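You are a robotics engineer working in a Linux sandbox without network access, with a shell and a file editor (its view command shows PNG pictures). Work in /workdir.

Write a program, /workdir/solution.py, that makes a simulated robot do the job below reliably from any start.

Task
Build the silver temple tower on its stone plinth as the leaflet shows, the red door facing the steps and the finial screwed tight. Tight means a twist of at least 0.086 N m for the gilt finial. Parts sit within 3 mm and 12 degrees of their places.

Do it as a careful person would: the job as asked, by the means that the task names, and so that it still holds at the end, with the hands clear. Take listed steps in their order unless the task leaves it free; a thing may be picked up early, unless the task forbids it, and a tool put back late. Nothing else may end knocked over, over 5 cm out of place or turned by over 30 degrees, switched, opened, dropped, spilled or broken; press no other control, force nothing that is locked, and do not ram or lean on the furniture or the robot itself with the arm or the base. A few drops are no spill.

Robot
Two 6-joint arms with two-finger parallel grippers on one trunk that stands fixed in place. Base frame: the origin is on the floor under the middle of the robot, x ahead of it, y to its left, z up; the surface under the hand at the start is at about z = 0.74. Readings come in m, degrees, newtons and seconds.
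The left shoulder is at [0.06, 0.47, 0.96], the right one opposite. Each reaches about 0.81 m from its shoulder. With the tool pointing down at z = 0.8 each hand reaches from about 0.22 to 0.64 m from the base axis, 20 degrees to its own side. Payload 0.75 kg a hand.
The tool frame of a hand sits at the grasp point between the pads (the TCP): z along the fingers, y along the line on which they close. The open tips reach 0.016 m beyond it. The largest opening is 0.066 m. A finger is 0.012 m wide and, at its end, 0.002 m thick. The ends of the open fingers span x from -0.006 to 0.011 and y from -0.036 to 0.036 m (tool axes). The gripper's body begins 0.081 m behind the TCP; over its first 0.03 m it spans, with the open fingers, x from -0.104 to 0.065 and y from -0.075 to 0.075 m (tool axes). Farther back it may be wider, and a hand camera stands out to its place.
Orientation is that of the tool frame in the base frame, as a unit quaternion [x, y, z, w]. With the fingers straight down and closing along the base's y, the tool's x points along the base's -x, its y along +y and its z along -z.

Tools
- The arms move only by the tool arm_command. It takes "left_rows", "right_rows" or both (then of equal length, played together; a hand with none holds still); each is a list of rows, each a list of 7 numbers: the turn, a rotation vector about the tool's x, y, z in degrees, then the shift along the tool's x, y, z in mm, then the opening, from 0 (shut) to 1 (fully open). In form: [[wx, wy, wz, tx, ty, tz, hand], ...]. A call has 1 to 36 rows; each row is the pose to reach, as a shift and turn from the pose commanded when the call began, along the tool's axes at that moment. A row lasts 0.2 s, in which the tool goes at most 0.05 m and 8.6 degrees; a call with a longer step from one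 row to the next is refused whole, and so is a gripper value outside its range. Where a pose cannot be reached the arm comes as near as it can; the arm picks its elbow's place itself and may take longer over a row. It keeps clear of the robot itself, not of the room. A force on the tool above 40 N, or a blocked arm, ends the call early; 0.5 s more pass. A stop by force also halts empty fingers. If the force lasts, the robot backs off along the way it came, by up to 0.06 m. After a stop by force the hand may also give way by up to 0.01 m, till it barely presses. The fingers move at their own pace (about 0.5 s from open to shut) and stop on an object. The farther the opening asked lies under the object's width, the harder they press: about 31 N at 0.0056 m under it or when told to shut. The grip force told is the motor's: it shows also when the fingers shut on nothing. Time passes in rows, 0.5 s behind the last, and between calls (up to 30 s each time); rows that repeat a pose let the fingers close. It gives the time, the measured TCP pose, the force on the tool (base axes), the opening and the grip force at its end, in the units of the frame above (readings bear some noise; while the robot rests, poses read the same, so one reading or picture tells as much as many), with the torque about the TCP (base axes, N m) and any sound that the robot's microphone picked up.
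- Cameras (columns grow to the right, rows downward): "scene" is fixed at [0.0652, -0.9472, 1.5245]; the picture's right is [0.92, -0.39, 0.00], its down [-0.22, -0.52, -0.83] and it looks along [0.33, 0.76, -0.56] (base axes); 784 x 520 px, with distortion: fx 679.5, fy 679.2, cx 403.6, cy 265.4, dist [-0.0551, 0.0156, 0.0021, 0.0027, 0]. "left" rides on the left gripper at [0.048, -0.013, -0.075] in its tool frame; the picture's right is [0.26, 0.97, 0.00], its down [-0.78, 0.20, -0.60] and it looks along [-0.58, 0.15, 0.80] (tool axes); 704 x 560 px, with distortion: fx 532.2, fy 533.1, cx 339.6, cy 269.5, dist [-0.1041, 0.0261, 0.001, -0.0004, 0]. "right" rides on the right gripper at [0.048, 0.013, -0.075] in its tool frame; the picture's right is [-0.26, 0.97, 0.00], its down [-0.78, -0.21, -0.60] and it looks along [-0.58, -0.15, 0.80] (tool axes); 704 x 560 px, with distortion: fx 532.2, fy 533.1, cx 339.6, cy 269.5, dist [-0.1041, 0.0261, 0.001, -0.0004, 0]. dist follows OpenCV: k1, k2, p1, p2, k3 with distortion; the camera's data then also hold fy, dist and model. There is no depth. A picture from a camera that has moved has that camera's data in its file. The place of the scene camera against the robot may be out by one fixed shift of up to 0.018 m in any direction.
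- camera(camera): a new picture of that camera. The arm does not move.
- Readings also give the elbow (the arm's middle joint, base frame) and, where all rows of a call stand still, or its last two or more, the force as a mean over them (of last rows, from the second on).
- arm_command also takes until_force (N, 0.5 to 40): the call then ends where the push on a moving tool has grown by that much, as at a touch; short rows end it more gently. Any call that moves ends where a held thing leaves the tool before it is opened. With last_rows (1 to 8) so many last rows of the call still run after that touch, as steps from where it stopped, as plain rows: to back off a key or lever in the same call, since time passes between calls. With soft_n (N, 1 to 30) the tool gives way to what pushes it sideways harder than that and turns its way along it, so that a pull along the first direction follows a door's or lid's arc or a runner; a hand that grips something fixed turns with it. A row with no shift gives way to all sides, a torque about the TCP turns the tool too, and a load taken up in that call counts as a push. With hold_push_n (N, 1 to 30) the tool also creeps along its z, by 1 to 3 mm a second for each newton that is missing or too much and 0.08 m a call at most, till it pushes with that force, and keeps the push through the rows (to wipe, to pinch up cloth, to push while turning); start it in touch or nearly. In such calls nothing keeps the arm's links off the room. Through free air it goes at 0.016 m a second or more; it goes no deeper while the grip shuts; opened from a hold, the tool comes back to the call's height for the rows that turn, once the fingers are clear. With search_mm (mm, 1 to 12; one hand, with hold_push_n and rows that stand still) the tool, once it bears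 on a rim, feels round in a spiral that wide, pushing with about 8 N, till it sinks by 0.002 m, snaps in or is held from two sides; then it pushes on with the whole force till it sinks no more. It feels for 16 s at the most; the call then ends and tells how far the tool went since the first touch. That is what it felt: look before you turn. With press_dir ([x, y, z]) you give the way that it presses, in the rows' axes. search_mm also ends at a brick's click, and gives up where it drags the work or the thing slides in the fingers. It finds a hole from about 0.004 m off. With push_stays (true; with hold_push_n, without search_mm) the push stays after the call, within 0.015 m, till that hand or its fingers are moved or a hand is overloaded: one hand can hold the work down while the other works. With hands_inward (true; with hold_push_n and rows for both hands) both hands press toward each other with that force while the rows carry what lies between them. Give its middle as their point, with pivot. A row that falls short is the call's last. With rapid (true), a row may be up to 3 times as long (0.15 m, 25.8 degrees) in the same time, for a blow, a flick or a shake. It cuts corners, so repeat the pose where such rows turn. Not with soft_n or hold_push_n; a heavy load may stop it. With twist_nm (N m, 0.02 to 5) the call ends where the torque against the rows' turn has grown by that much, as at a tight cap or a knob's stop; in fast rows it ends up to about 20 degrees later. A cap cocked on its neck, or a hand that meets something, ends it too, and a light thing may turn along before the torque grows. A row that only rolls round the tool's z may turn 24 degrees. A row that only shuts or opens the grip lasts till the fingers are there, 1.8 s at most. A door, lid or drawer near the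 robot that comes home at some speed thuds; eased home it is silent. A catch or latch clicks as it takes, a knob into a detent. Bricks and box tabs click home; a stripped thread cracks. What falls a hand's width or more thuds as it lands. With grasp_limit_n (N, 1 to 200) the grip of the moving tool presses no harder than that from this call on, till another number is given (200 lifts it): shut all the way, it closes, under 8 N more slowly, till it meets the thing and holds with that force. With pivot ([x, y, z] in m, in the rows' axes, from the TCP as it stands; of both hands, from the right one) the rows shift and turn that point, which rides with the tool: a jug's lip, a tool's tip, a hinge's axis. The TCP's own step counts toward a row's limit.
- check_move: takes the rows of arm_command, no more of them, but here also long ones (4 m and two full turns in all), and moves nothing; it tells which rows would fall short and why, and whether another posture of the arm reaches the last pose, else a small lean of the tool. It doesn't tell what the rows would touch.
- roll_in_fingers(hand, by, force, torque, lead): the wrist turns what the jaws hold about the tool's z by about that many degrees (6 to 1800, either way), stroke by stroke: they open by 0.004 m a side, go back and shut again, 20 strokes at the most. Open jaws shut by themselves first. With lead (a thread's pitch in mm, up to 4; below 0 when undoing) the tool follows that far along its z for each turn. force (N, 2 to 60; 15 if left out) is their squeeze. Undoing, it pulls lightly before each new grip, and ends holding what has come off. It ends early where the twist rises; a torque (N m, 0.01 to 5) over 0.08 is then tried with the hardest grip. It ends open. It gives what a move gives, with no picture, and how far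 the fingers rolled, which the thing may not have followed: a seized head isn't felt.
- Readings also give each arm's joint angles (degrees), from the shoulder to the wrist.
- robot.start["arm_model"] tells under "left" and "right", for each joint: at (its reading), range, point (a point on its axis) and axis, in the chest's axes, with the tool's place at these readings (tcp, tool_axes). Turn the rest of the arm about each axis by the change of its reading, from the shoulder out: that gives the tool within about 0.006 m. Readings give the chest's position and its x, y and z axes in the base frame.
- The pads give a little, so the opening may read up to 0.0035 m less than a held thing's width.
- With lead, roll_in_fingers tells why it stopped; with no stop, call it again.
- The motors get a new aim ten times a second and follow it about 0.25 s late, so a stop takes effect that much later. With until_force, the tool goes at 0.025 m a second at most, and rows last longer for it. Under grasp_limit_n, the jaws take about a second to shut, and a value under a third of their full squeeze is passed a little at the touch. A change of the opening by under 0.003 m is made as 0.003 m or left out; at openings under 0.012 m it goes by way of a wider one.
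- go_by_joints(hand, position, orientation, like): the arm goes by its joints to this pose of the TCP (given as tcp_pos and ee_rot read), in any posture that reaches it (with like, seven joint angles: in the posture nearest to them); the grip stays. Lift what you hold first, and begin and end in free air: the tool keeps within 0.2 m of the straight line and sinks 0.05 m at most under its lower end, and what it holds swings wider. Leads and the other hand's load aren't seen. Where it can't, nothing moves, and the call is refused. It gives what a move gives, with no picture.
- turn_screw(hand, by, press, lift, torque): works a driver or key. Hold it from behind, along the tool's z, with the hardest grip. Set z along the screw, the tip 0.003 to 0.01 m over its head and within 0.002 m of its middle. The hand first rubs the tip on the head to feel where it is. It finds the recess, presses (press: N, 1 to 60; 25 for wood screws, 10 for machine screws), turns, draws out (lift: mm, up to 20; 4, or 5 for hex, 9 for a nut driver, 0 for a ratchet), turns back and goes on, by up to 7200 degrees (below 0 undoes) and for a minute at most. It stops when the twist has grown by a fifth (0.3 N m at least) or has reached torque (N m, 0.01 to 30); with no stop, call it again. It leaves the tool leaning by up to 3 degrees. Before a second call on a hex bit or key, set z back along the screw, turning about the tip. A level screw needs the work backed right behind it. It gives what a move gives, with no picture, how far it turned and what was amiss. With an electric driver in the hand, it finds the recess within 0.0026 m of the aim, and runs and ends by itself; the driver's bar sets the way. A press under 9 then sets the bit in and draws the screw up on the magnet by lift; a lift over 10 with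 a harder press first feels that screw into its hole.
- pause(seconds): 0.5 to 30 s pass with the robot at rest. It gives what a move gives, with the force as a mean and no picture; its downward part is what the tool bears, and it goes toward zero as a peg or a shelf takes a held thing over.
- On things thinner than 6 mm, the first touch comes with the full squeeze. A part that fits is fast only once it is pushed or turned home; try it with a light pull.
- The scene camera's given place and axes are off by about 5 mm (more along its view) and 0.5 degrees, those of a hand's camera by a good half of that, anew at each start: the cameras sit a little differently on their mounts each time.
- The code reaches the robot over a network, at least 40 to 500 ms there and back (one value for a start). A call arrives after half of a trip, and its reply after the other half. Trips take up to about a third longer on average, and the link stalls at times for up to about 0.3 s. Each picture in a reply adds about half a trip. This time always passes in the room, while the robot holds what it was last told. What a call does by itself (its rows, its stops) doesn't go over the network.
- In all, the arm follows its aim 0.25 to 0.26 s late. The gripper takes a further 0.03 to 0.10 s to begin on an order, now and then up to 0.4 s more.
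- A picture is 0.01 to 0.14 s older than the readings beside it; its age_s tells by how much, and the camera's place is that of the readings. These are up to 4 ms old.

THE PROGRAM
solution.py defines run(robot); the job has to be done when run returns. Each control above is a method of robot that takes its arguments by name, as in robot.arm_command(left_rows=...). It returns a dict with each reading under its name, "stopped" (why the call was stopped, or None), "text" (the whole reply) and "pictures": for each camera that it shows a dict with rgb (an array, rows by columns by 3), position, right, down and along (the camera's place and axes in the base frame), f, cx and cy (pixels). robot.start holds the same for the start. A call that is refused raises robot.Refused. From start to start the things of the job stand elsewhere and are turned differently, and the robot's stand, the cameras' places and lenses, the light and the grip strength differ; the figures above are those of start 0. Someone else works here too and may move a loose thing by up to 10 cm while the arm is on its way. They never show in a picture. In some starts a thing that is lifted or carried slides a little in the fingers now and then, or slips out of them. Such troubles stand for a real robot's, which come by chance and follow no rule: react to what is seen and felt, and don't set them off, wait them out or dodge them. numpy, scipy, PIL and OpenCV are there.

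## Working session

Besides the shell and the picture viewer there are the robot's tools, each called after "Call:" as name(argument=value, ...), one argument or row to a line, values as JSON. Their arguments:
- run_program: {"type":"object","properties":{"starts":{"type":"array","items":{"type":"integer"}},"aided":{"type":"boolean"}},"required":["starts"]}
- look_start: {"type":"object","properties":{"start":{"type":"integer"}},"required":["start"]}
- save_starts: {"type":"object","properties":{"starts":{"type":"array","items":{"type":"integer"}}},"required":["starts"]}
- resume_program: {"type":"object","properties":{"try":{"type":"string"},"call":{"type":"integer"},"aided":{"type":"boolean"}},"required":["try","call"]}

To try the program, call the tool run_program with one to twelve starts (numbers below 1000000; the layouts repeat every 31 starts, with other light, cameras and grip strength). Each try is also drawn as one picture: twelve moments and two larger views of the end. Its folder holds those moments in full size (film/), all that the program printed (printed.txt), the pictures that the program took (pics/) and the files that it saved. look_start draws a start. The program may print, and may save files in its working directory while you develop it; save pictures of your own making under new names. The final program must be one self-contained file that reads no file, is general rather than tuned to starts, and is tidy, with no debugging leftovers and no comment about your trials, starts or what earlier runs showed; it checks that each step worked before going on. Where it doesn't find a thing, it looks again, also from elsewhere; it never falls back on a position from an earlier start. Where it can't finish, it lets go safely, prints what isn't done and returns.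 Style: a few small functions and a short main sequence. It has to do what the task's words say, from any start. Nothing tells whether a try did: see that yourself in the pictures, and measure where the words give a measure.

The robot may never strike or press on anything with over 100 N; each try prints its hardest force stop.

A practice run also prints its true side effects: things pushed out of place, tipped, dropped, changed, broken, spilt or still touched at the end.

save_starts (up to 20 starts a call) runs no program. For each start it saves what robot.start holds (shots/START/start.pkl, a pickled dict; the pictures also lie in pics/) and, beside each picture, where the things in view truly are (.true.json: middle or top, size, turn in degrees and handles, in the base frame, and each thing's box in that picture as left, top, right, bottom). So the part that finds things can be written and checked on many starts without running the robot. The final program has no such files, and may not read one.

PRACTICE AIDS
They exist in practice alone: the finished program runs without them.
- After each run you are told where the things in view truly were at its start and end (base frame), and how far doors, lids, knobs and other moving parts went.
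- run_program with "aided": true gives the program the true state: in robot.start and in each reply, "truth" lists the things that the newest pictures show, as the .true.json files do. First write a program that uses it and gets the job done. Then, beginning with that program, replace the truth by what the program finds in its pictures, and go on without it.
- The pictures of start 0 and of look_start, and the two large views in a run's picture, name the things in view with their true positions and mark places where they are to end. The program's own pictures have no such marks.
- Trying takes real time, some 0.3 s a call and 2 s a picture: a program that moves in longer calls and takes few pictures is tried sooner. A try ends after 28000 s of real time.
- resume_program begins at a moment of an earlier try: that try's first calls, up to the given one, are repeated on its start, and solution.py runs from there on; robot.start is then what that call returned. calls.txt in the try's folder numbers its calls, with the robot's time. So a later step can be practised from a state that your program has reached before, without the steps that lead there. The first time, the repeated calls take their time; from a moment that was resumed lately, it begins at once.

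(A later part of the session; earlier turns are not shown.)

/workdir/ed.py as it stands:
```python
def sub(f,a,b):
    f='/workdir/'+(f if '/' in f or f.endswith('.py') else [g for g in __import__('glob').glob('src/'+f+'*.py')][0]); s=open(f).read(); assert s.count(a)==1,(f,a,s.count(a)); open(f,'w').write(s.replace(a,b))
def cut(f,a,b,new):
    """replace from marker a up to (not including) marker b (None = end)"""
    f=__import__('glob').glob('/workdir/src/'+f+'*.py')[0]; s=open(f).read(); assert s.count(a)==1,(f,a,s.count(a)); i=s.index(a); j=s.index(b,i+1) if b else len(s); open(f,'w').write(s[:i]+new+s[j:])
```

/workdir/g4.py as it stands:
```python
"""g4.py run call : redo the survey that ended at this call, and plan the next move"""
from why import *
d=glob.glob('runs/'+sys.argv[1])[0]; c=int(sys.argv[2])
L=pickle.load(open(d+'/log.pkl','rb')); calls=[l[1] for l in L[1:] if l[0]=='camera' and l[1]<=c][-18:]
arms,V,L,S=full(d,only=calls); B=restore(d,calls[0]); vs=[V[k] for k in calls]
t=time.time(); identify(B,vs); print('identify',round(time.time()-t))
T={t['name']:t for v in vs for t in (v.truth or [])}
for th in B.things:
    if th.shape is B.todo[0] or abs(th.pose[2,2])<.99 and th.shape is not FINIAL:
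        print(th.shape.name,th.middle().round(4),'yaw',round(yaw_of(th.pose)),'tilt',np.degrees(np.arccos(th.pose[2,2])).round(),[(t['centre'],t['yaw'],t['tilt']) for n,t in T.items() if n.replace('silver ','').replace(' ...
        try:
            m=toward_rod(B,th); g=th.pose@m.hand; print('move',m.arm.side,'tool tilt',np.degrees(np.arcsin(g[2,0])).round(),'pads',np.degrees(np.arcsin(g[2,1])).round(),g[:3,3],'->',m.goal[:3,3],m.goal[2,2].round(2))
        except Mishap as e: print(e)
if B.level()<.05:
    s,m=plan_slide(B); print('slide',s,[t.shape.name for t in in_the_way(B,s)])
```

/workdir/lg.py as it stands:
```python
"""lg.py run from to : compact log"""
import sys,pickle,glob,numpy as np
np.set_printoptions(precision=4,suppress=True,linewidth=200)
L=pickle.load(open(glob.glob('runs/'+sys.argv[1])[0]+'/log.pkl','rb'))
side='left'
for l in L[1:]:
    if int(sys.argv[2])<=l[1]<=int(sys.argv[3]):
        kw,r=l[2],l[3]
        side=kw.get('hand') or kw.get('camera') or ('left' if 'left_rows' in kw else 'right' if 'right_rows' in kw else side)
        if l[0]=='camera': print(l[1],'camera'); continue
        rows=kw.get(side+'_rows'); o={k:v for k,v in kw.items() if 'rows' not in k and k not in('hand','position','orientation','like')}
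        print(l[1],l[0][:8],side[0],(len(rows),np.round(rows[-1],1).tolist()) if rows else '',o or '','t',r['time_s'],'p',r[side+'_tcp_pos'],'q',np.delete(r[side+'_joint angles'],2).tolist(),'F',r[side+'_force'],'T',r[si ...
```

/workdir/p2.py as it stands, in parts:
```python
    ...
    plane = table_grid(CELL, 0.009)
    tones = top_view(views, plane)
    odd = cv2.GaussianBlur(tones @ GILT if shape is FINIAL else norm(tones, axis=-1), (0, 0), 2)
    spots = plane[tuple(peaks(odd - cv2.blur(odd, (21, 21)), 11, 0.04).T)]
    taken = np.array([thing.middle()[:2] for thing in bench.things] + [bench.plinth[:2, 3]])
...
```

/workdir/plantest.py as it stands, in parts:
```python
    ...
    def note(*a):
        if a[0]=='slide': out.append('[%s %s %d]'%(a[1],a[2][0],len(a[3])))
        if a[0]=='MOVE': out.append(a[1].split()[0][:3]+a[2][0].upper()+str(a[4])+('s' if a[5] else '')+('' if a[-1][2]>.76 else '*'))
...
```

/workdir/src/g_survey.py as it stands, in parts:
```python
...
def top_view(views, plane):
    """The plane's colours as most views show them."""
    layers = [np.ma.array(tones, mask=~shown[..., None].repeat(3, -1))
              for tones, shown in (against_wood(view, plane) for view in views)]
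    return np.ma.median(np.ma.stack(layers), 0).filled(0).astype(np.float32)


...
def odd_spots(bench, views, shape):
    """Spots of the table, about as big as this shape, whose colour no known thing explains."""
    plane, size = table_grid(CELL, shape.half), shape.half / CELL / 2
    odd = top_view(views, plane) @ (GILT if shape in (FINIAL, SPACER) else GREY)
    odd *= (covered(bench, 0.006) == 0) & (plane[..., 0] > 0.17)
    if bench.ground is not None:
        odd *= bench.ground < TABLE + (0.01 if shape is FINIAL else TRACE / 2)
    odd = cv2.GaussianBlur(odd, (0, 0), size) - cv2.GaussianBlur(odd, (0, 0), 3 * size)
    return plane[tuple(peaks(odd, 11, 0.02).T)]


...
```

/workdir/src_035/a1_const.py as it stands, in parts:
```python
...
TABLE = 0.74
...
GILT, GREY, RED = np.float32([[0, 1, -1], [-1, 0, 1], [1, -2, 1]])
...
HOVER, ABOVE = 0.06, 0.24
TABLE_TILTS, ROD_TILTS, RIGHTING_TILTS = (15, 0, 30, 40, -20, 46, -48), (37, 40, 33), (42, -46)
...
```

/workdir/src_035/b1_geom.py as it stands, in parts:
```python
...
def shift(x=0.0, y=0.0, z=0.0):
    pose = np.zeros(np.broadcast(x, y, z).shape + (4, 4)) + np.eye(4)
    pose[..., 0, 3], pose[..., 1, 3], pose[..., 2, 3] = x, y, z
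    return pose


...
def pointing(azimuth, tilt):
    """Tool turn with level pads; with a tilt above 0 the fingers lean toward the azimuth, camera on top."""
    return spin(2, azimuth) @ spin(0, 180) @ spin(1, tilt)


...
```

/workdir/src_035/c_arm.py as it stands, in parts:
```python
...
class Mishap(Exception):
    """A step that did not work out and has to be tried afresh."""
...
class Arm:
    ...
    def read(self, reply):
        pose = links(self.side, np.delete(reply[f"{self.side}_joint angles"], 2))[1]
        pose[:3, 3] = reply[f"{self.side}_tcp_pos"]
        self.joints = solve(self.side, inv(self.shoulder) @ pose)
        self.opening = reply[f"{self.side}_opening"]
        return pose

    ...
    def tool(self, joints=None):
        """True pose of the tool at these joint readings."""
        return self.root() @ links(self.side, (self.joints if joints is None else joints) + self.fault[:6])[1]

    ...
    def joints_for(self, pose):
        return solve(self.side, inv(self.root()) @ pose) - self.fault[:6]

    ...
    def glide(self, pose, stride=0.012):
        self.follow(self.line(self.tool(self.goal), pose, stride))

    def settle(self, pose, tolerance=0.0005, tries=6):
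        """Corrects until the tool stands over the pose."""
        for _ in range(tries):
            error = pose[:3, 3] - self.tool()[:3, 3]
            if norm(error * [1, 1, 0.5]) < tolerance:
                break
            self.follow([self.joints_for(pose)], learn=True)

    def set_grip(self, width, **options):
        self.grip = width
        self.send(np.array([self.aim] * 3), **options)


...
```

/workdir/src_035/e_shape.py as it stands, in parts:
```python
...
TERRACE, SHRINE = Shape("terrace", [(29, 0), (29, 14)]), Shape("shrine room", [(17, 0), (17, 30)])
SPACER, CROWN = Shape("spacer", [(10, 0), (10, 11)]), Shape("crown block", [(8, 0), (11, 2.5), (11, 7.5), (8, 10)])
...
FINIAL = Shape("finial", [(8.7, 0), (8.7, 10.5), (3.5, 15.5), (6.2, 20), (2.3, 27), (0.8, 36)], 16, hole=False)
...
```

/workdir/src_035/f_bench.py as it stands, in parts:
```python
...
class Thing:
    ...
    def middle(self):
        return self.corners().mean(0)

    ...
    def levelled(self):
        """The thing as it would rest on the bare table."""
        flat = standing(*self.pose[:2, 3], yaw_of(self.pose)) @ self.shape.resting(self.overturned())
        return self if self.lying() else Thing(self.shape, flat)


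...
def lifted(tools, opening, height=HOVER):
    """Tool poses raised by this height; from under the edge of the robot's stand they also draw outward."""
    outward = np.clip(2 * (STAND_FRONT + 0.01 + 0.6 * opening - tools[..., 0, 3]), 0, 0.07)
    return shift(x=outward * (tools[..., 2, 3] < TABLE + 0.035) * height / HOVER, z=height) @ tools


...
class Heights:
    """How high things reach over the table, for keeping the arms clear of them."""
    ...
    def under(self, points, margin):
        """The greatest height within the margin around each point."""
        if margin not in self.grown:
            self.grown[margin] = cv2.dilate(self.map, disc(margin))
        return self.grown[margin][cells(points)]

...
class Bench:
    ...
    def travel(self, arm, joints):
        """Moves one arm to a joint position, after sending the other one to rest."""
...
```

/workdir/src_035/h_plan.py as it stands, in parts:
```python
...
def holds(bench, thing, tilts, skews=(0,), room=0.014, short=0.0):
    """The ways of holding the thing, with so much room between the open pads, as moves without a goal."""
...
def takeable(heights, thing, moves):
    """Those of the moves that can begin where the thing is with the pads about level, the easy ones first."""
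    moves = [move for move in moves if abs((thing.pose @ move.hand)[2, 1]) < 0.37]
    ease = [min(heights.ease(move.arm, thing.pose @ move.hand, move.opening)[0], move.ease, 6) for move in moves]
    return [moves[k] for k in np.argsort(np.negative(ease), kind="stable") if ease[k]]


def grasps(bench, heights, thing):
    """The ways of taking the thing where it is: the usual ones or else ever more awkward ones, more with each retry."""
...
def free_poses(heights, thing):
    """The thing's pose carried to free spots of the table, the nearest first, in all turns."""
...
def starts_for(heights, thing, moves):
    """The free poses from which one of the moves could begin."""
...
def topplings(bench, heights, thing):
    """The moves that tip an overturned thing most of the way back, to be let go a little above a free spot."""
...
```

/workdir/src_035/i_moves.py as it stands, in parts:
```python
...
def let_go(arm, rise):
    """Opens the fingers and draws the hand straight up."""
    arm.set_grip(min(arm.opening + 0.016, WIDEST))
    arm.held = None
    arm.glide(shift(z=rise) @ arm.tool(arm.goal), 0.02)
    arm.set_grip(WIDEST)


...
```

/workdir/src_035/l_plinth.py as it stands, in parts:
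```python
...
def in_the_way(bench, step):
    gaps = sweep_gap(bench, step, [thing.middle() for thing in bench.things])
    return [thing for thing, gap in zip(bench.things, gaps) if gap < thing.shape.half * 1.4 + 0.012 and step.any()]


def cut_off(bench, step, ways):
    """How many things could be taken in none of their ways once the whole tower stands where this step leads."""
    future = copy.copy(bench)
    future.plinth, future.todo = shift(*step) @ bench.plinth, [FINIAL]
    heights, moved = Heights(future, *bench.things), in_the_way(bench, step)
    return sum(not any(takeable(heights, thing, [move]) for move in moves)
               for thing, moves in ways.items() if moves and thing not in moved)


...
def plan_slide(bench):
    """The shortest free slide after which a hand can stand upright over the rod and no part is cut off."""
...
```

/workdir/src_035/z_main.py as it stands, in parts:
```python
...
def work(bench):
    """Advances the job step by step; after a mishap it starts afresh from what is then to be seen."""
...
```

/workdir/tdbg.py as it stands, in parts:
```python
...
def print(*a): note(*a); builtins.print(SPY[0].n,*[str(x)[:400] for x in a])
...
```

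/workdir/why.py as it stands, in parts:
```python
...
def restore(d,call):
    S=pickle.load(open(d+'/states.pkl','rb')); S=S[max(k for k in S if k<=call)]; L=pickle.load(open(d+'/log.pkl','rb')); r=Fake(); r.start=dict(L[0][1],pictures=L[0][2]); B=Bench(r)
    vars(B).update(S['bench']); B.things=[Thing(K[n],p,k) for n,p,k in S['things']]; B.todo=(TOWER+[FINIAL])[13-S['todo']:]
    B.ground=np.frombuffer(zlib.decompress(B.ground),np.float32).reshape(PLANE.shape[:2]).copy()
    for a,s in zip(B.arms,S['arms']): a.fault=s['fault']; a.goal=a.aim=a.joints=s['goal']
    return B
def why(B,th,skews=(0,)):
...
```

View /workdir/v/a.png

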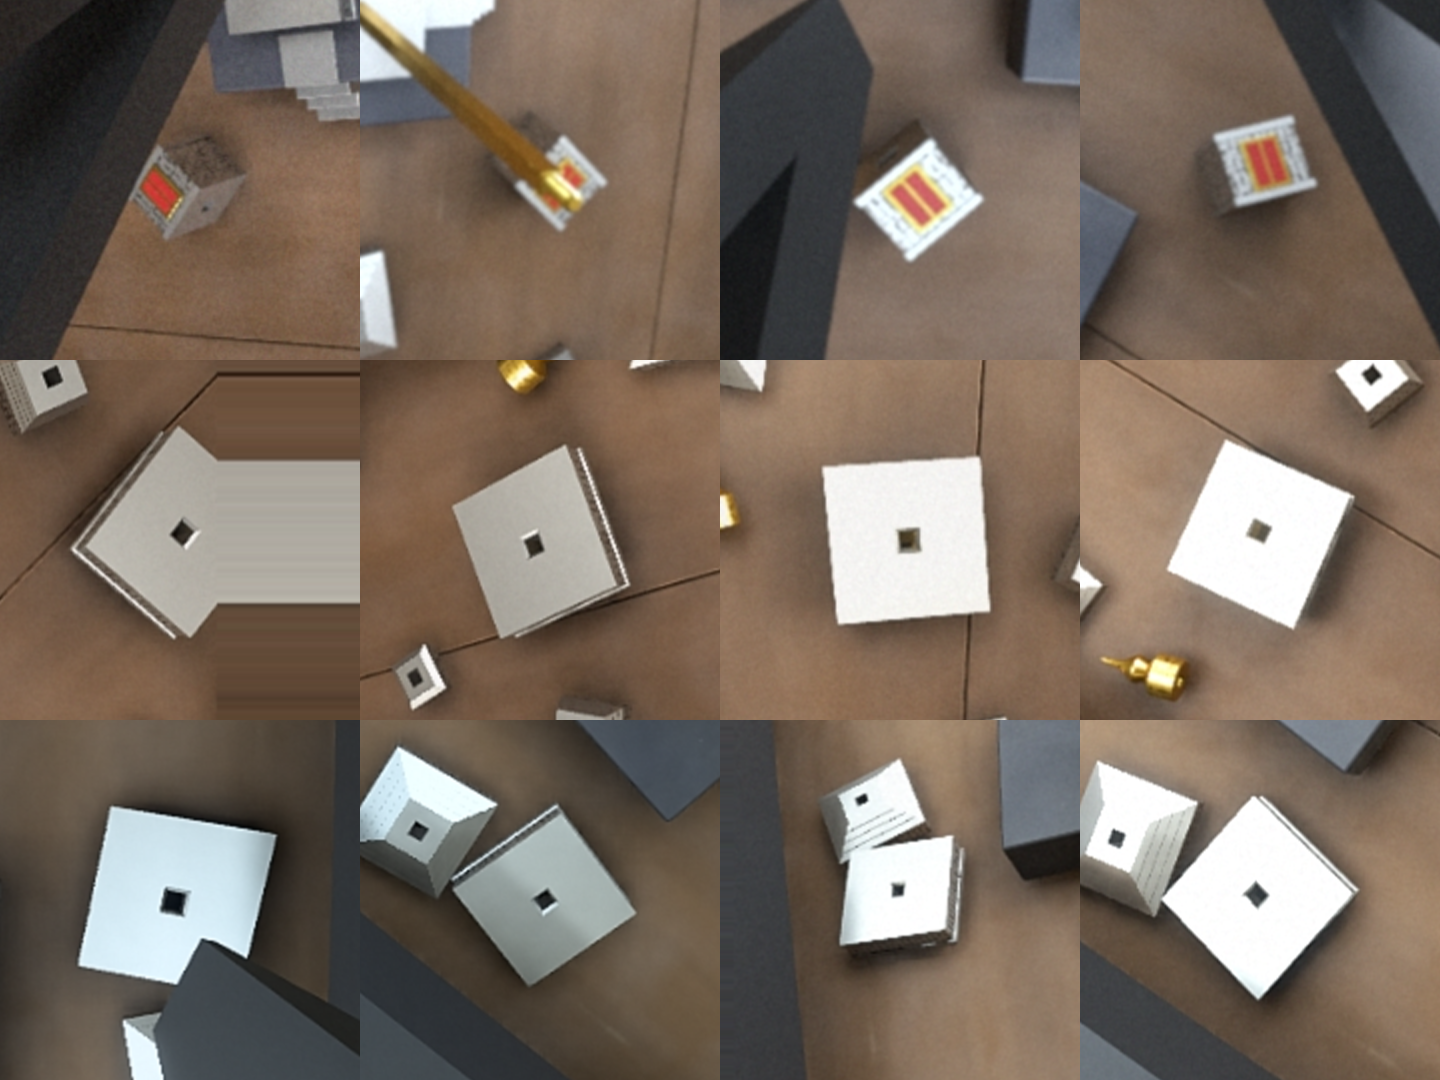

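```bash
cd /workdir && python3 - <<'E'
from ed import *
sub('g_',"""    odd = top_view(views, plane) @ (GILT if shape in (FINIAL, SPACER) else GREY)
""","""    tones = top_view(views, plane)
    odd = tones @ GILT if shape in (FINIAL, SPACER) else abs(tones @ GREY)
""")
E
cat > w5.py <<'E'
from why import *
for run,c in (('034_start319',343),('034_start347',215),('034_start354',152)):
    d=glob.glob('runs/'+run)[0]; B=restore(d,c); B.mishaps=[]
    th=[t for t in B.things if t.shape is TERRACE][0]; print(run,'tilt',np.degrees(np.arccos(th.pose[2,2])).round(),'plinth',B.plinth[:2,3].round(3),'near',[(t.shape.name,(t.middle()-th.middle())[:2].round(3)) for t in B.things if t is not th and norm(t.middle()-th.middle())<.09]); why(B,th)
    H=Heights(B,th); t0=time.time()
    g=grasps(B,H,th); tp=topplings(B,H,th); print('grasps',len(g),'topplings',len(tp),'takeable',len(takeable(H,th,tp)),'starts',len(starts_for(H,th,tp)),'free',len(free_poses(H,th)),round(time.time()-t0))
E
python3 w5.py 2>&1 | cut -c1-250
```

```text
034_start319 tilt 162.0 plinth [0.345 0.205] near [('medium roof', array([ 0.005, -0.039]))]
terrace [0.216 0.117 0.752] 84
l   84 BsFs   BsFs   BsFs   BsFs   BsFs   Fs     BsFs   BsFs   BsFs   BsFs   BgFs   
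l  174 BsFg   BsFg   BsFg   BsFg   BsFg   BsFg   BsFg   Fg     Fg     SgFg   BgSgFg 
l  -95 BgFs   BsFs   BsFs   BsFs   BsFs   Fs     BsFs   BsFs   BsFs   BsFs   BgFs   
l   -5 SgFg   Fg     Fg     Fg     Fg     Fg     BsFg   BsFg   BsFg   BsFg   BgFg   
r   84 q2=83  q2=82  q2=80  q2=79  q2=78  q2=78  BsFs   BsFs   BsFs   q5=9   q5=14  
r  -95 q5=13  q5=10  BsFs   BsFs   BsFs   q2=78  q2=79  q2=79  q2=80  q2=82  q2=84  
grasps 0 topplings 10 takeable 0 starts 639 free 2985 2
034_start347 tilt 180.0 plinth [0.353 0.043] near [('wide roof', array([-0.011,  0.064]))]
terrace [0.229 0.005 0.747] 77
l   77 BsFg   BsFs   BsFs   BsFs   BsFs   Fs     BsFs   BsFs   BsFs   q2=83  q2=85  
l  167 BsFg   BsFg   BsFg   BsFg   BsFg   BsFg   Fg     Fg     SgFg   BgSgFg q2=81  
l -102 q2=85  q2=83  BsFs   BsFs   BsFs   Fs     BsFs   BsFs   BsFs   BsFs   BgFg   
l  -12 q2=77  BgSgFg SgFg   Fg     Fg     Fg     BsFg   BsFg   BsFg   BsFg   BgFg   
r   77 q2=85  q2=83  q2=81  q6=173 BsFs   Fs     BsFs   BsFs   q5=7   q5=11  q4=162 
r  167 BsFg   BsFg   BsFg   BsFg   BsFg   BsFg   Fg     Fg     Fg     BgFg   BgFg   
r -102 q4=162 q5=10  q5=8   BsFs   BsFs   Fs     BsFs   BsFs   q2=81  q2=83  q2=85  
r  -12 BgFg   BgFg   Fg     Fg     Fg     Fg     BsFg   BsFg   BsFg   BsFg   BgFg   
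grasps 0 topplings 10 takeable 0 starts 673 free 2616 2
034_start354 tilt 180.0 plinth [0.467 0.148] near []
terrace [0.587 0.13  0.747] 2
l    1 q2=83  q2=81  q2=80  q2=79  q2=78  q2=78  BgSg   BgSg   BgSg   BgSg   BgSg   
l   91 Fg     Fg     Fg     Fg     q2=78  q2=78  q2=78  q2=79  q2=80  q2=82  q2=84  
l -178 BgSg   BgSg   BgSg   BgSg   q2=70  q2=78  q2=78  q2=79  q2=80  q2=82  q2=83  
l  -88 q2=83  q2=81  q2=80  q2=79  q2=78  q2=78  q2=76  Fg     Fg     Fg     BgFg   
grasps 0 topplings 10 takeable 0 starts 503 free 2638 1
```

```bash
cd /workdir && timeout 280 python3 g4.py 034_start345 834 2>&1 | grep -v "stray finial" | tail -6 | cut -c1-260; grep -E "^ *(130|131|1607) " runs/034_start{322,346,341}/notes.txt | grep -v " part " | cut -c1-200
```

```text
    stray shrine room [([0.456, -0.155, 0.757], 3.1), ([0.456, -0.155, 0.757], 3.1), ([0.477, -0.133, 0.757], 3.1), ([0.279, 0.083, 0.757], 1.37), ([0.249, 0.087, 0.757], 1.37), ([0.249, 0.085, 0.757], 1.3), ([0.594, 0.492, 0.757], 0.75), ([0.564, 0.489, 0.757
    found 12 of 12 plinth [ 0.364 -0.062] 93
identify 22
shrine room [ 0.4666 -0.1439  0.757 ] yaw 47 tilt 90.0 [([0.464, -0.149, 0.757], -44.0, 90)]
move right tool tilt 0.0 pads 0.0 [ 0.4595 -0.1517  0.764 ] -> [ 0.4847 -0.142   0.757 ] 0.0
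slide [0. 0.] []
runs/034_start322/notes.txt: 130 plinth [(array([0.0008, 0.0046]), array([0.412, 0.088]), np.float64(0.72)), (array([-0.0105,  0.0066]), array([0.148, 0.42 ]), np.float64(-0.38)), (array([-0.0085,  0.
runs/034_start322/notes.txt: 130 sits terrace [-0.2 -1.  -1.9  0.   0.   5.1] -0.57
runs/034_start322/notes.txt: 130 perched terrace [ 0.325 -0.255  0.755] 8 False tilt 56.0 -0.05 True
runs/034_start322/notes.txt: 130 perched terrace [ 0.325 -0.255  0.755] 8 True tilt 124.0 -0.05 True
runs/034_start322/notes.txt: 130 perched terrace [ 0.326 -0.325  0.755] 7 False tilt 60.0 0.04 True
runs/034_start322/notes.txt: 130 perched terrace [ 0.326 -0.325  0.755] 7 True tilt 120.0 0.04 True
runs/034_start322/notes.txt: 130 perched terrace [ 0.327 -0.465  0.756] 4 False tilt 29.0 -0.08 True
runs/034_start322/notes.txt: 130 perched terrace [ 0.327 -0.465  0.756] 4 True tilt 151.0 -0.08 True
runs/034_start322/notes.txt: 130 perched terrace [ 0.326 -0.395  0.756] 4 False tilt 61.0 0.02 True
runs/034_start322/notes.txt: 130 perched terrace [ 0.326 -0.395  0.756] 4 True tilt 119.0 0.02 True
runs/034_start322/notes.txt: 130 stray terrace [([0.664, 0.213, 0.769], 1.5), ([0.65, 0.212, 0.769], 1.5), ([0.65, 0.212, 0.769], 1.5), ([0.667, 0.05, 0.769], 0.68), ([0.674, -0.097, 0.769], 0.67), ([
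runs/034_start322/notes.txt: 130 stray finial [([0.327, 0.313, 0.749], 3.01), ([0.327, 0.309, 0.749], 2.72), ([0.327, 0.309, 0.749], 2.72), ([0.333, 0.312, 0.74], 2.45), ([0.426, -0.285, 0.749], 1.79)
runs/034_start322/notes.txt: 130 found 12 of 13 plinth [0.413 0.093] -83
runs/034_start322/notes.txt: 130 Trying again, as the terrace is not to be seen.
runs/034_start346/notes.txt: 131 plinth [(array([-0.004 , -0.0073]), array([0.372, 0.076]), np.float64(0.7)), (array([ 0.0162, -0.0067]), array([0.748, 0.12 ]), np.float64(0.17)), (array([0.0089, 0.00
runs/034_start346/notes.txt: 131 sits terrace [-0.1 -2.1 -1.5  0.   0.   0.2] -0.59
runs/034_start346/notes.txt: 131 perched terrace [ 0.377 -0.404  0.756] 3 False tilt 50.0 -0.11 True
runs/034_start346/notes.txt: 131 perched terrace [ 0.377 -0.404  0.756] 3 True tilt 130.0 -0.11 True
runs/034_start346/notes.txt: 131 perched terrace [ 0.377 -0.473  0.756] 3 False tilt 57.0 0.09 True
runs/034_start346/notes.txt: 131 perched terrace [ 0.377 -0.473  0.756] 3 True tilt 123.0 0.09 True
runs/034_start346/notes.txt: 131 perched terrace [0.323 0.441 0.765] 4 False tilt 59.0 -0.23 True
runs/034_start346/notes.txt: 131 perched terrace [0.323 0.441 0.765] 4 True tilt 121.0 -0.23 True
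runs/034_start346/notes.txt: 131 stray terrace [([0.276, -0.354, 0.769], 1.06), ([0.276, -0.368, 0.769], 1.06), ([0.276, -0.368, 0.769], 1.06), ([0.246, 0.385, 0.769], 0.93), ([0.26, 0.385, 0.769], 0.
runs/034_start346/notes.txt: 131 stray finial [([0.42, -0.242, 0.749], 2.77), ([0.42, -0.242, 0.749], 2.77), ([0.42, -0.242, 0.749], 2.7), ([0.425, -0.248, 0.74], 2.27), ([0.377, -0.393, 0.74], 1.22),
runs/034_start346/notes.txt: 131 found 12 of 13 plinth [0.368 0.069] -175
runs/034_start346/notes.txt: 131 Trying again, as the terrace is not to be seen.
runs/034_start341/notes.txt:1607 plinth [(array([ 0.0018, -0.0059]), array([0.364, 0.06 ]), np.float64(0.55)), (array([ 0.0147, -0.0083]), array([0.716, 0.18 ]), np.float64(-0.03)), (array([-0.0087,  
runs/034_start341/notes.txt:1607 sits medium roof [ 0.5  0.5 -1.4  0.   0.  -5.6] -0.46
runs/034_start341/notes.txt:1607 perched medium roof [0.271 0.442 0.765] 4 False tilt 38.0 0.08 True
runs/034_start341/notes.txt:1607 perched medium roof [0.271 0.442 0.765] 4 True tilt 130.0 -0.1 True
runs/034_start341/notes.txt:1607 perched medium roof [0.271 0.498 0.764] 3 False tilt 63.0 0.14 True
runs/034_start341/notes.txt:1607 perched medium roof [0.271 0.498 0.764] 3 True tilt 118.0 0.07 True
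runs/034_start341/notes.txt:1607 perched medium roof [0.356 0.447 0.762] 4 False tilt 42.0 0.4 True
runs/034_start341/notes.txt:1607 perched medium roof [0.356 0.447 0.762] 4 True tilt 134.0 0.59 True
runs/034_start341/notes.txt:1607 perched medium roof [ 0.324 -0.402  0.756] 3 False tilt 57.0 0.24 True
runs/034_start341/notes.txt:1607 perched medium roof [ 0.324 -0.402  0.756] 3 True tilt 139.0 0.47 True
runs/034_start341/notes.txt:1607 stray finial [([0.449, -0.092, 0.749], 3.73), ([0.449, -0.092, 0.749], 3.73), ([0.449, -0.092, 0.749], 3.73), ([0.455, -0.09, 0.74], 2.63), ([0.356, 0.512, 0.74], 1.46
runs/034_start341/notes.txt:1607 found 7 of 7 plinth [0.366 0.054] 100
runs/034_start341/notes.txt:1607 MOVE medium roof left tilt 18 0 [0.361 0.445 0.755] -> [0.371 0.461 0.761]
```

```bash
cd /workdir && python3 - <<'E'
from ed import *
sub('l_',"""    heights, moved = Heights(future, *bench.things), in_the_way(bench, step)
    return sum(not any(takeable(heights, thing, [move]) for move in moves)
               for thing, moves in ways.items() if moves and thing not in moved)
""","""    now, then, moved = Heights(bench, *bench.things), Heights(future, *bench.things), in_the_way(bench, step)
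    return sum(not any(takeable(now if thing in moved else then, thing, [move]) for move in moves)
               for thing, moves in ways.items() if moves)
""")
sub('l_','''"""How many things could be taken in none of their ways once the whole tower stands where this step leads."""''',
 '''"""How many things could neither be cleared from this step's way nor be taken once the tower stands at its end."""''')
E
cat src/z_main.py | sed -n 1,32p
cat > w6.py <<'E'
from why import *
for run,c in (('034_start319',343),('034_start347',215),('034_start354',152)):
    d=glob.glob('runs/'+run)[0]; B=restore(d,c); B.mishaps=[]; t0=time.time()
    th=[t for t in B.things if t.shape is TERRACE][0]
    s,m=plan_slide(B); print(run,'slide',s,[t.shape.name for t in in_the_way(B,s)],round(time.time()-t0))
    for o in sorted(B.things,key=lambda o:norm(o.middle()-th.middle()))[1:3]:
        print('  ',o.shape.name,(o.middle()-th.middle()).round(3),'helps',len(grasps(B,Heights(B,th,o),th)),'takeable',len(grasps(B,Heights(B,o),o)))
        if norm(o.middle()-th.middle())<.08: why(B,o)
E
python3 w6.py 2>&1 | cut -c1-200
```

```text
# ---------------------------------------------------------------- the job

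def carry_out(bench, thing, move):
    note('MOVE', thing.shape.name, move.arm.side, 'tilt', round(np.degrees(np.arcsin(np.clip((thing.pose @ move.hand)[2, 0], -1, 1)))), int(move.askew), thing.middle().round(3), '->', move.goal[:3, 3].round(3))
    pick(bench, thing, move)
    if norm((move.goal - bench.plinth)[:2, 3]) < 0.01:
        thread(bench, move.arm, move.goal)
    else:
        set_down(bench, move.arm, move.goal)
        if move.askew or (thing.pose[2, 2] < 0.7 and thing.shape is not FINIAL):
            bench.things[-1].sure = bench.surveyed = False


def next_part(bench):
    """Takes the part whose turn it is one move farther."""
    things = [thing for thing in bench.things if thing.shape is bench.todo[0]]
    if not things:
        raise Mishap(f"the {bench.todo[0].name} is not to be seen")
    thing = min(things, key=lambda thing: norm(thing.middle() - bench.plinth[:3, 3]))
    if thing.shape is SHRINE and thing.pose[2, 2] > 0.7 and not (thing.door_known or find_door(bench, thing)):
        move = aside(bench, thing, lambda poses: shoulder_gap(bench, poses[..., 3]) < 0.45)
    else:
        move = toward_rod(bench, thing)
    carry_out(bench, thing, move)


def put_back(bench, arm):
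    """Leaves a held part on the rod if it is threaded already, or else near where it was taken from."""
    x, y, z = (inv(bench.plinth) @ arm.tool() @ arm.held.pose)[:3, 3]
    if np.hypot(x, y) < 0.005 and z < ROD.height - 0.005:
        return arm.glide(shift(z=bench.level() + 0.001 - z) @ arm.tool(), 0.008)
034_start319 slide [0. 0.] [] 3
   medium roof [ 0.005 -0.039 -0.003] helps 0 takeable 0
medium roof [0.221 0.078 0.748] 84
l   83 BsFg   BsFg   BsFg   BsFg   BsFg   Fg     BsFg   BsFg   BsFg   BsFg   q2=69  
l  173 BsFg   BsFg   BsFg   BsFg   BsFg   BsFg   Fg     Fg     Fg     Fg     BgFg   
l  -96 BsFg   BsFg   BsFg   BsFg   BsFg   Fg     BsFg   BsFg   BsFg   BsFg   BgFg   
l   -6 BgFg   Fg     Fg     Fg     Fg     Fg     BsFg   BsFg   BsFg   BsFg   BgFg   
r   83 q2=84  q2=82  q2=80  q2=79  q2=77  Fg     BsFg   BsFg   BsFg   q5=8   BgFg   
r  173 BsFg   BsFg   BsFg   BsFg   BsFg   BsFg   Fg     Fg     q2=74  q2=83  q2=85  
r  -96 BsFg   q5=8   BsFg   BsFg   BsFg   Fg     q2=79  q2=79  q2=81  q2=82  q2=84  
r   -6 q2=85  q2=83  q2=72  Fg     Fg     Fg     BsFg   BsFg   BsFg   BsFg   BgFg   
   finial [ 0.004 -0.098 -0.003] helps 0 takeable 2
034_start347 slide [0. 0.] [] 1
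   wide roof [-0.011  0.064  0.001] helps 7 takeable 0
wide roof [0.218 0.07  0.748] 10
l    9 BgSgFg BgFg   BgFg   Fg     Fg     Fg     BsFg   BsFg   BsFg   BsFg   BgFg   
l   99 BsFs   BsFs   q5=8   BsFs   BsFs   BsFs   BsFs   BsFs   BsFs   BsFs   q2=76  
l -170 BsFg   BsFg   BsFg   BsFg   BsFg   BsFg   BsFg   BgFg   BgFg   BgSgFg BgSgFg 
l  -80 q2=73  BsFs   BsFs   BsFs   BsFs   Fs     BsFs   q5=14  q5=8   BsFs   BgFs   
r    9 q2=85  q2=83  q2=81  Fg     Fg     Fg     BsFg   BsFg   BsFg   BsFg   BgFg   
r   99 q2=84  q2=82  q2=81  q2=80  BsFs   BsFs   BsFs   BsFs   BsFs   BsFs   BgFs   
r -170 BsFg   BsFg   BsFg   BsFg   BsFg   BsFg   BsFg   q2=71  q2=81  q2=83  q2=85  
r  -80 BgFs   BsFs   BsFs   BsFs   BsFs   Fs     q2=69  q2=80  q2=81  q2=83  q2=85  
   finial [ 0.105 -0.061  0.002] helps 0 takeable 7
034_start354 slide [0. 0.] [] 3
   crown block [-0.009 -0.175 -0.002] helps 0 takeable 4
   widest roof [-0.094  0.165  0.001] helps 0 takeable 22
```

```bash
cd /workdir && cat res.sh build.sh; ls x*.py; cat x1.py | head -20; sed -n '/^def let_go/,$p' src/i_moves.py; cat pt.sh ps.sh
```

```text
#!/bin/bash
# res.sh RUN CALL [file defining resumed(B,extra)] : debug build that goes on from a checkpoint
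cd /workdir; python3 -c "
import pickle,base64;S=pickle.load(open('runs/$1/states.pkl','rb'));k=max(c for c in S if c<=$2);print('call',k);open('v/resume.py','w').write('RESUME=%r\ndef resumed(B,extra): work(B)\n'%base64.b64encode(pickle.dumps(S[k])))"
./build.sh tdbg.py v/resume.py $3
#!/bin/bash
# no args: final build (debug lines with note( are stripped); with args: debug build
cd /workdir; export LC_ALL=C
if [ -z "$1" ]; then cat src/*.py | grep -v '^ *note(' > solution.py; else cat src/*.py dbg.py "$@" > solution.py; fi
python3 lint.py solution.py && wc -l solution.py
x1.py
x2.py
x3.py
x4.py
x5.py
x6.py
x7.py
x8.py
xd.py
def fin(B,arm,tag):
    v=arm.look(); T={t['name']:t for t in B.robot.truth} if isinstance(B.robot.truth,list) else B.robot.truth
    f=[t for k,t in T.items() if 'finial' in k]; p=[t for k,t in T.items() if 'plinth' in k or 'crown' in k]
    print('   ',tag,[{k:x[k] for k in x if k not in('name','box','size')} for x in f+p[:1]])
def st(arm,r,tag): print(SPY[0].n,tag,'z %.4f'%(arm.tool()[2,3]-TABLE),arm.tool()[:2,3],'lag',(arm.aim-arm.joints).round(2),'T',r[arm.side+'_wrist_torque'],'op',arm.opening,r[arm.side+'_grasp_force'],r.get('heard') or '')
def roll(arm,q6,step=20,**kw):
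    n=int(abs(q6-arm.aim[5])/step)+1; aims=np.repeat([arm.aim],n+2,0); aims[:,5]=np.r_[np.linspace(arm.aim[5],q6,n+1)[1:],q6,q6]
    return arm.send(aims,**kw)
def resumed(B,goal):
    arm=B.arms[0]; fin(B,arm,'start')
    for h in (0.222,0.219,0.216,0.213,0.210,0.208):
        arm.glide(tool_over(arm,goal,h),0.002); st(arm,B.robot.last,'down %.3f foot %.4f'%(h,foot_height(arm)))
    fin(B,arm,'pressed')
    for q in (-60,-110,-170):
        st(arm,roll(arm,q),'roll %d'%q)
    fin(B,arm,'rolled')
    arm.follow([arm.joints]);  st(arm,B.robot.last,'relax')
    for k in range(8):
        arm.set_grip(0.028); st(arm,roll(arm,170),'back')
        if k<2: fin(B,arm,'open')
def let_go(arm, rise):
    """Opens the fingers and draws the hand straight up."""
    arm.set_grip(min(arm.opening + 0.016, WIDEST))
    arm.held = None
    arm.glide(shift(z=rise) @ arm.tool(arm.goal), 0.02)
    arm.set_grip(WIDEST)


def set_down(bench, arm, goal):
    bench.travel(arm, arm.joints_for(shift(z=HOVER) @ goal @ inv(arm.held.pose)))
    check_grip(arm, arm.held.shape, askew=True)
    for height in (0.012, 0):
        release = shift(z=height) @ goal @ inv(arm.held.pose)
        arm.glide(release)
        arm.settle(release, 0.001, 2)
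    bench.things.append(Thing(arm.held.shape, goal, arm.held.door_known))
    let_go(arm, HOVER)

export OMP_NUM_THREADS=1; cd /workdir; rm -f v/f[0-9]*.png; L=${@:-$(seq 0 30)}
echo $L | tr ' ' '\n' | xargs -P2 -n1 python3 plantest.py > v/p1.txt 2>&1
cat /workdir/v/p1.txt | sed -E 's/ [a-z]{3}[LR](37|40|33)( |$)/ . /g;s/ [a-z]{3}[LR](37|40|33)( |$)/ . /g;s/\. //g'
```

```bash
cd /workdir && python3 - <<'E'
from ed import *
open('src/h_plan.py','a').write('''
def drags(bench, thing):
    """Arms and pairs of tool poses that drag the thing by its top to a spot where it can be taken, short ways first."""
    heights, flat, middle = Heights(bench, thing), thing.levelled().pose, thing.middle()
    tips = shift(*middle[:2], 2 * middle[2] - TABLE) @ pointing(*np.mgrid[0:360:15, 0:40:10].reshape(2, -1))
    tools = tips @ shift(z=-0.016)
    for pose in starts_for(heights, thing, holds(bench, thing, TABLE_TILTS)):
        step = (pose - flat)[:2, 3]
        way = np.linspace(middle[:2], middle[:2] + step, 8)[2:]
        if np.allclose(pose[:3, :3], flat[:3, :3]) and heights.under(way, thing.shape.half).max() < TABLE + 0.005:
            for arm in bench.arms:
                ease = np.min([heights.ease(arm, shift(*step * share) @ tools, 0) for share in (0, 0.5, 1)], 0)
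                if ease.any():
                    yield arm, tools[ease.argmax()], shift(*step) @ tools[ease.argmax()]

''')
s=open('src/h_plan.py').read(); s=s.replace("\n\ndef drags","\n\n\ndef drags") if "\n\n\ndef drags" not in s else s; open('src/h_plan.py','w').write(s)
sub('i_','''    let_go(arm, HOVER)
''','''    let_go(arm, HOVER)


def drag_free(bench, thing):
    """Presses the shut fingertips on a thing that leaves no room for a grip, and drags it into the open."""
    for arm, start, end in drags(bench, thing):
        note('DRAG', thing.shape.name, arm.side, 'tilt', round(np.degrees(np.arcsin(start[2, 0]))), start[:3, 3].round(3), '->', end[:3, 3].round(3))
        arm.set_grip(0)
        bench.travel(arm, arm.joints_for(lifted(start, 0)))
        arm.glide(shift(z=0.006) @ start)
        arm.settle(shift(z=0.006) @ start, 0.001, 3)
        for pose in (start, end):
            arm.glide(shift(z=-0.008) @ pose, 0.006)
            note('   at', (arm.tool() - pose)[:3, 3].round(4), bench.robot.last[arm.side + '_force'])
        arm.glide(lifted(end, 0))
        raise Mishap(f"the {thing.shape.name} had to be dragged free")
    raise Mishap(f"the {thing.shape.name} can neither be taken nor dragged")
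''')
sub('z_','''    if thing.shape is SHRINE and thing.pose[2, 2] > 0.7 and not''','''    if not grasps(bench, Heights(bench, thing), thing):
        return drag_free(bench, thing)
    if thing.shape is SHRINE and thing.pose[2, 2] > 0.7 and not''')
E
cat > w7.py <<'E'
from why import *
for run,c in (('034_start319',343),('034_start347',215),('034_start354',152)):
    d=glob.glob('runs/'+run)[0]; B=restore(d,c); B.mishaps=[]; t0=time.time()
    th=[t for t in B.things if t.shape is TERRACE][0]
    for arm,a,b in itertools.islice(drags(B,th),2): print(run,arm.side,'tilt',round(np.degrees(np.arcsin(a[2,0]))),a[:3,3],b[:3,3],arm.joints_for(a).round(),round(time.time()-t0))
E
python3 w7.py; tail -25 src/h_plan.py | head -12; ./res.sh 034_start347 214
```

```text
034_start319 left tilt 0 [0.2157 0.1173 0.7791] [0.2694 0.3279 0.7791] [  66.   26.  112.   -1.   43. -108.] 1
034_start319 left tilt 0 [0.2157 0.1173 0.7791] [0.2944 0.3279 0.7791] [  66.   26.  112.   -1.   43. -108.] 1
034_start347 left tilt 10 [0.2293 0.0082 0.7698] [ 0.27   -0.0922  0.7698] [ 68.  38.  93.   6.  41. 155.] 1
034_start347 right tilt 0 [0.2293 0.0054 0.77  ] [ 0.27  -0.095  0.77 ] [  71.   44.   79.   -2.   57. -110.] 1
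034_start354 left tilt 30 [0.5845 0.1381 0.7679] [0.5929 0.3127 0.7679] [ 23.  56.  61.  36.  50. 108.] 1
034_start354 left tilt 30 [0.5845 0.1381 0.7679] [0.5929 0.3377 0.7679] [ 23.  56.  61.  36.  50. 108.] 1
    return first_move(bench, heights, thing, moves)


def aside(bench, thing, allowed):
    """The next move that takes the thing to a free spot of which the function allows the pose."""
    heights = Heights(bench, thing)
    poses = free_poses(heights, thing)
    moves = list(toward(heights, holds(bench, thing, TABLE_TILTS), poses[allowed(poses)]))
    return first_move(bench, heights, thing, moves)


def drags(bench, thing):
call 214
1624 solution.py
```

```bash
cd /workdir && cat > xs.py <<'E'
def resumed(B,extra):
    n=len(B.todo); _np=next_part
    def stop(bench):
        if len(bench.todo)<n: raise RuntimeError('test over')
        _np(bench)
    globals()['next_part']=stop; B.mishaps=[]; work(B)
E
./res.sh 034_start347 214 xs.py; grep -n "^214 \|^213 \|^215 " runs/034_start347/calls.txt
```

```text
call 214
1630 solution.py
213:213 476.6 s arm_command
214:214 476.8 s camera
215:215 497.1 s go_by_joints
```

Call:
resume_program(
  try="034_start347",
  call=214,
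  aided=true,
)

```text
start 347: the program ran to its end; ended at 1133 s after 294 calls; force stops 0; side effects: none; picture: runs/036_start347/film.png
truly, at the start (base frame, m): stone plinth middle [0.402, 0.05, 0.851], turned 172.0 degrees; silver terrace middle [0.586, -0.191, 0.747], turned -178.0 degrees; silver shrine room middle [0.526, 0.097, 0.755], turned 150.0 degrees; widest silver roof middle [0.473, 0.186, 0.748], turned 177.0 degrees; gilt spacer middle [0.534, 0.149, 0.745], turned -22.0 degrees; wide silver roof middle [0.218, 0.067, 0.748], turned -82.0 degrees; gilt spacer middle [0.359, 0.149, 0.745], turned -112.0 degrees; medium silver roof middle [0.487, 0.414, 0.748], turned 96.0 degrees; gilt spacer middle [0.474, -0.071, 0.745], turned 9.0 degrees; narrow silver roof middle [0.455, -0.155, 0.748], turned -40.0 degrees; gilt spacer middle [0.492, -0.007, 0.745], turned 169.0 degrees; narrowest silver roof middle [0.212, -0.184, 0.748], turned 169.0 degrees; silver crown block middle [0.303, 0.095, 0.745], turned 4.0 degrees; gilt finial middle [0.332, -0.055, 0.749], turned 147.0 degrees; yellow calico mop middle [0.275, -0.305, 0.748], turned -90.0 degrees; red polish stick middle [0.209, -0.32, 0.767], turned -100.0 degrees
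truly, at the end (base frame, m): stone plinth middle [0.352, 0.051, 0.851], turned 173.0 degrees; silver terrace middle [0.35, 0.043, 0.775], turned 173.0 degrees; silver shrine room middle [0.526, 0.097, 0.755], turned 150.0 degrees; widest silver roof middle [0.473, 0.186, 0.748], turned 177.0 degrees; gilt spacer middle [0.534, 0.149, 0.745], turned -22.0 degrees; wide silver roof middle [0.216, 0.07, 0.748], turned -80.0 degrees; gilt spacer middle [0.359, 0.149, 0.745], turned -112.0 degrees; medium silver roof middle [0.487, 0.414, 0.748], turned 96.0 degrees; gilt spacer middle [0.474, -0.071, 0.745], turned 9.0 degrees; narrow silver roof middle [0.455, -0.155, 0.748], turned -40.0 degrees; gilt spacer middle [0.492, -0.007, 0.745], turned 169.0 degrees; narrowest silver roof middle [0.212, -0.184, 0.748], turned 169.0 degrees; silver crown block middle [0.293, 0.155, 0.745], turned 3.0 degrees; gilt finial middle [0.332, -0.055, 0.749], turned 147.0 degrees; tan polish stick middle [0.209, -0.448, 0.767], turned -86.0 degrees; blue polish stick middle [0.209, -0.384, 0.767], turned -93.0 degrees
64 Trying again, as row 1 steps farther than a row can; nothing moved.
292 CRASH Traceback (most recent call last):
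  File "solution.py", line 1614, in advance
    def advance(B): checkpoint(B); _advance(B)
                                   ~~~~~~~~^^^
  File "solution.py", line 1538, in advance
    next_part(bench)
    ~~~~~~~~~^^^^^^^
  File "solution.py", line 1628, in stop
    if len(bench.todo)<n: raise RuntimeError('test over')
                          ^^^^^^^^^^^^^^^^
```

```bash
cd /workdir && grep -v -E " part | plinth \[\(|stray finial" runs/036_start347/notes.txt | cut -c1-170 | head -50; python3 lg.py 036_start347 54 70 | cut -c1-260
```

```text
  52 found 13 of 13 plinth [0.353 0.043] 173
  52 DRAG terrace left tilt 10 [0.229 0.008 0.77 ] -> [ 0.27  -0.092  0.77 ]
  62    at [ 0.0007 -0.0006 -0.0008] [-1.7, 4.0, -2.6]
  64 Trying again, as row 1 steps farther than a row can; nothing moved.
 114 found 13 of 13 plinth [0.353 0.043] 173
 114 MOVE terrace left tilt -20 0 [ 0.235 -0.005  0.747] -> [0.27  0.23  0.754]
 116 refit terrace [-0.5 -0.3  0.   0.   0.  -0.1] 1.67
 127 at grasp [ 0.3  0.7 -0.7 -0.1  0.2 -0.1]
 183 found 13 of 13 plinth [0.353 0.043] 173
 183 MOVE terrace left tilt 45 0 [0.271 0.23  0.747] -> [0.264 0.227 0.784]
 187 refit terrace [ 0.2  0.6  0.   0.   0.  -0.1] 1.95
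 190 at grasp [-0.2  0.2 -0.5  0.  -0.4 -0.3]
 246 found 13 of 13 plinth [0.353 0.043] 173
 246 MOVE terrace left tilt 40 0 [0.278 0.234 0.747] -> [0.353 0.043 0.768]
 250 refit terrace [ 0.3  0.1  0.   0.   0.  -0. ] 2.04
 253 at grasp [ 0.3  0.9 -0.4  0.1 -0.1  0. ]
 256 held [-0.3  0.1  0.7  0.   0.1 -0. ] 1.74
 259 held [ 0.   0.  -0.1  0.  -0.  -0. ] 1.42
 261 held [ 0.   0.   0.1  0.  -0.1 -0. ] 1.43
 261 rod [0.07  0.026] [-0.023 -0.039] [-1.1  0.4] 1.02
 264 held [-0.  -0.  -0.1 -0.   0.1 -0. ] 1.45
 271 over 0.222 [ 0.2 -0.4  0.3 -0.1 -0.1  0. ]
 272 sink 0.214 [ 0.3 -0.7  0.7  0.7 -0.7  0.1]
 273 held [ 0. -0.  0.  0. -0. -0.] 1.5
 280 over 0.208 [ 0.1 -0.1 -0.5 -0.  -0.1  0.1]
 281 sink 0.2 [ 0.2  0.   1.2  0.8 -0.7  0.1]
 282 lower 0.171 [ 0.   0.3 -0.3  0.2  0.1  0.2]
 283 lower 0.142 [0.2 0.1 1.4 0.1 0.1 0.2]
 284 lower 0.114 [ 0.1  0.2  0.3 -0.   0.2  0.2]
 285 lower 0.085 [ 0.3 -0.1  0.8  0.1  0.2  0.1]
 286 lower 0.056 [ 0.1 -0.1 -0.6  0.2  0.2 -0. ]
 287 lower 0.027 [ 0.2 -0.2  1.4 -0.1  0.1  0. ]
 292 refit plinth [-0.6  0.2  0.   0.   0.   0.1] 0.42
 292 sits terrace [ 0.7 -0.9  1.   0.   0.  -0.1] 1.68
 292 CRASH Traceback (most recent call last):
  File "solution.py", line 1614, in advance
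    def advance(B): checkpoint(B); _advance(B)
                                   ~~~~~~~~^^^
  File "solution.py", line 1538, in advance
    next_part(bench)
    ~~~~~~~~~^^^^^^^
  File "solution.py", line 1628, in stop
    if len(bench.todo)<n: raise RuntimeError('test over')
                          ^^^^^^^^^^^^^^^^^^^^^^^^^^^^^^^
RuntimeError: test over

54 arm_comm r (20, [-37.6, 9.1, 145.6, -115.3, 250.1, -136.9, 1.0])  t 604.5 p [0.3731, -0.3753, 1.133] q [22.4, -24.6, 105.8, -9.9, 68.7, -42.7] F [11.3, 5.2, 5.9] T [0.03, -0.29, 0.09] op 0.066 0.1    
55 arm_comm r (12, [-3.7, 6.5, 60.8, 83.3, 17.5, -35.8, 1.0])  t 607.6 p [0.3103, -0.4483, 1.1353] q [5.0, -34.9, 110.1, 0.0, 80.0, -0.2] F [8.1, 1.1, 2.9] T [-0.04, -0.34, 0.01] op 0.066 0.0    
56 arm_comm l (20, [-6.0, 31.8, -89.4, 202.8, -482.0, 185.6, 0.0])  t 612.4 p [0.1666, -0.0176, 0.8819] q [76.1, 24.6, 91.9, 5.3, 48.6, 156.0] F [-3.8, 16.4, 0.8] T [0.32, -0.05, -0.1] op 0.0 21.0    
57 arm_comm l (6, [-0.1, -5.7, -8.4, -51.1, -60.5, 41.4, 0.0])  t 614.2 p [0.2283, 0.01, 0.8279] q [68.2, 31.0, 91.7, 5.5, 48.3, 156.2] F [-6.6, 14.2, 2.6] T [-0.01, 0.06, 0.03] op 0.0 20.8    
58 arm_comm l (8, [-0.3, -0.7, 0.5, -14.2, 3.3, 55.8, 0.0])  t 616.5 p [0.2267, 0.0117, 0.7748] q [68.4, 36.9, 93.1, 5.8, 41.5, 155.3] F [-0.8, 2.7, 5.6] T [0.34, 0.14, -0.04] op 0.0 21.6    
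59 arm_comm l (4, [0.3, 0.6, -0.2, 3.9, -3.7, -2.4, 0.0])  t 618.0 p [0.2272, 0.0109, 0.7742] q [68.4, 37.0, 93.0, 5.8, 41.3, 155.3] F [-5.1, 10.6, 3.9] T [0.25, 0.2, 0.0] op 0.0 21.3    
60 arm_comm l (4, [-0.1, -0.2, -0.1, -0.5, -0.4, -0.5, 0.0])  t 619.4 p [0.2281, 0.0096, 0.7749] q [68.4, 37.0, 92.8, 5.7, 41.3, 155.7] F [-4.3, 8.8, 3.6] T [-0.09, 0.01, 0.01] op 0.0 21.6    
61 arm_comm l (6, [-0.1, -0.4, -0.3, -7.1, 0.7, 16.2, 0.0])  t 620.7 p [0.2293, 0.0095, 0.7684] q [68.3, 37.7, 93.0, 5.8, 40.0, 155.3] F [1.0, -4.6, 10.9] T [0.31, 0.11, -0.07] op 0.0 22.0    
62 go_by_jo l   t 621.6 p [0.2293, 0.0097, 0.7684] q [68.3, 37.7, 93.0, 5.7, 40.1, 155.3] F [-1.7, 4.0, -2.6] T [-0.36, -0.08, 0.07] op 0.0 21.5    
63 arm_comm l (20, [-0.4, -1.2, -0.3, 93.4, -39.5, 32.7, 0.0])  t 622.9 p [0.2326, -0.0024, 0.7685] q [68.3, 39.4, 89.7, 6.2, 41.4, 154.9] F [-7.8, 18.2, 10.5] T [-0.32, -0.16, -0.03] op 0.0 21.2    
64 go_by_jo l   t 623.8 p [0.2326, -0.0023, 0.7686] q [68.3, 39.4, 89.6, 6.2, 41.5, 154.9] F [-1.6, 5.0, -2.2] T [-0.37, -0.08, 0.05] op 0.0 21.7    
65 go_by_jo l   t 624.8 p [0.2327, -0.0022, 0.7687] q [68.3, 39.4, 89.6, 6.1, 41.6, 154.9] F [-1.9, 4.2, -1.8] T [-0.3, -0.11, 0.05] op 0.0 21.3    
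66 arm_comm l (3, [0.0, -0.0, -0.0, 0.0, 0.0, 0.0, 0.6])  t 626.7 p [0.2329, -0.0032, 0.7699] q [68.3, 39.3, 89.6, 6.1, 41.4, 154.9] F [0.1, -1.1, 0.0] T [-0.33, -0.06, 0.06] op 0.038 0.0    
67 arm_comm l (7, [0.6, 1.2, -0.1, 16.6, -3.1, -70.1, 0.6])  t 628.8 p [0.2345, -0.0021, 0.8268] q [68.1, 33.1, 88.1, 5.2, 49.4, 156.1] F [-1.0, -0.7, -9.6] T [-0.34, -0.07, 0.03] op 0.038 0.1    
68 arm_comm l (3, [-0.0, 0.0, 0.0, -0.0, 0.0, 0.0, 1.0])  t 630.2 p [0.2351, -0.0025, 0.8277] q [68.1, 33.0, 88.1, 5.1, 49.3, 156.1] F [3.4, -9.1, -6.2] T [0.29, 0.22, -0.01] op 0.066 0.1    
69 go_by_jo r   t 631.1 p [0.3087, -0.4485, 1.1354] q [5.2, -35.2, 110.3, -0.3, 80.1, 0.1] F [-2.8, -2.1, -5.4] T [0.13, -0.16, 0.05] op 0.066 0.0    
70 arm_comm r (3, [0.0, -0.0, -0.0, -0.0, 0.0, -0.0, 1.0])  t 632.4 p [0.3087, -0.4484, 1.1356] q [5.2, -35.2, 110.3, -0.3, 80.1, 0.1] F [-2.1, -2.0, -4.2] T [0.09, -0.19, 0.06] op 0.066 0.0    
```

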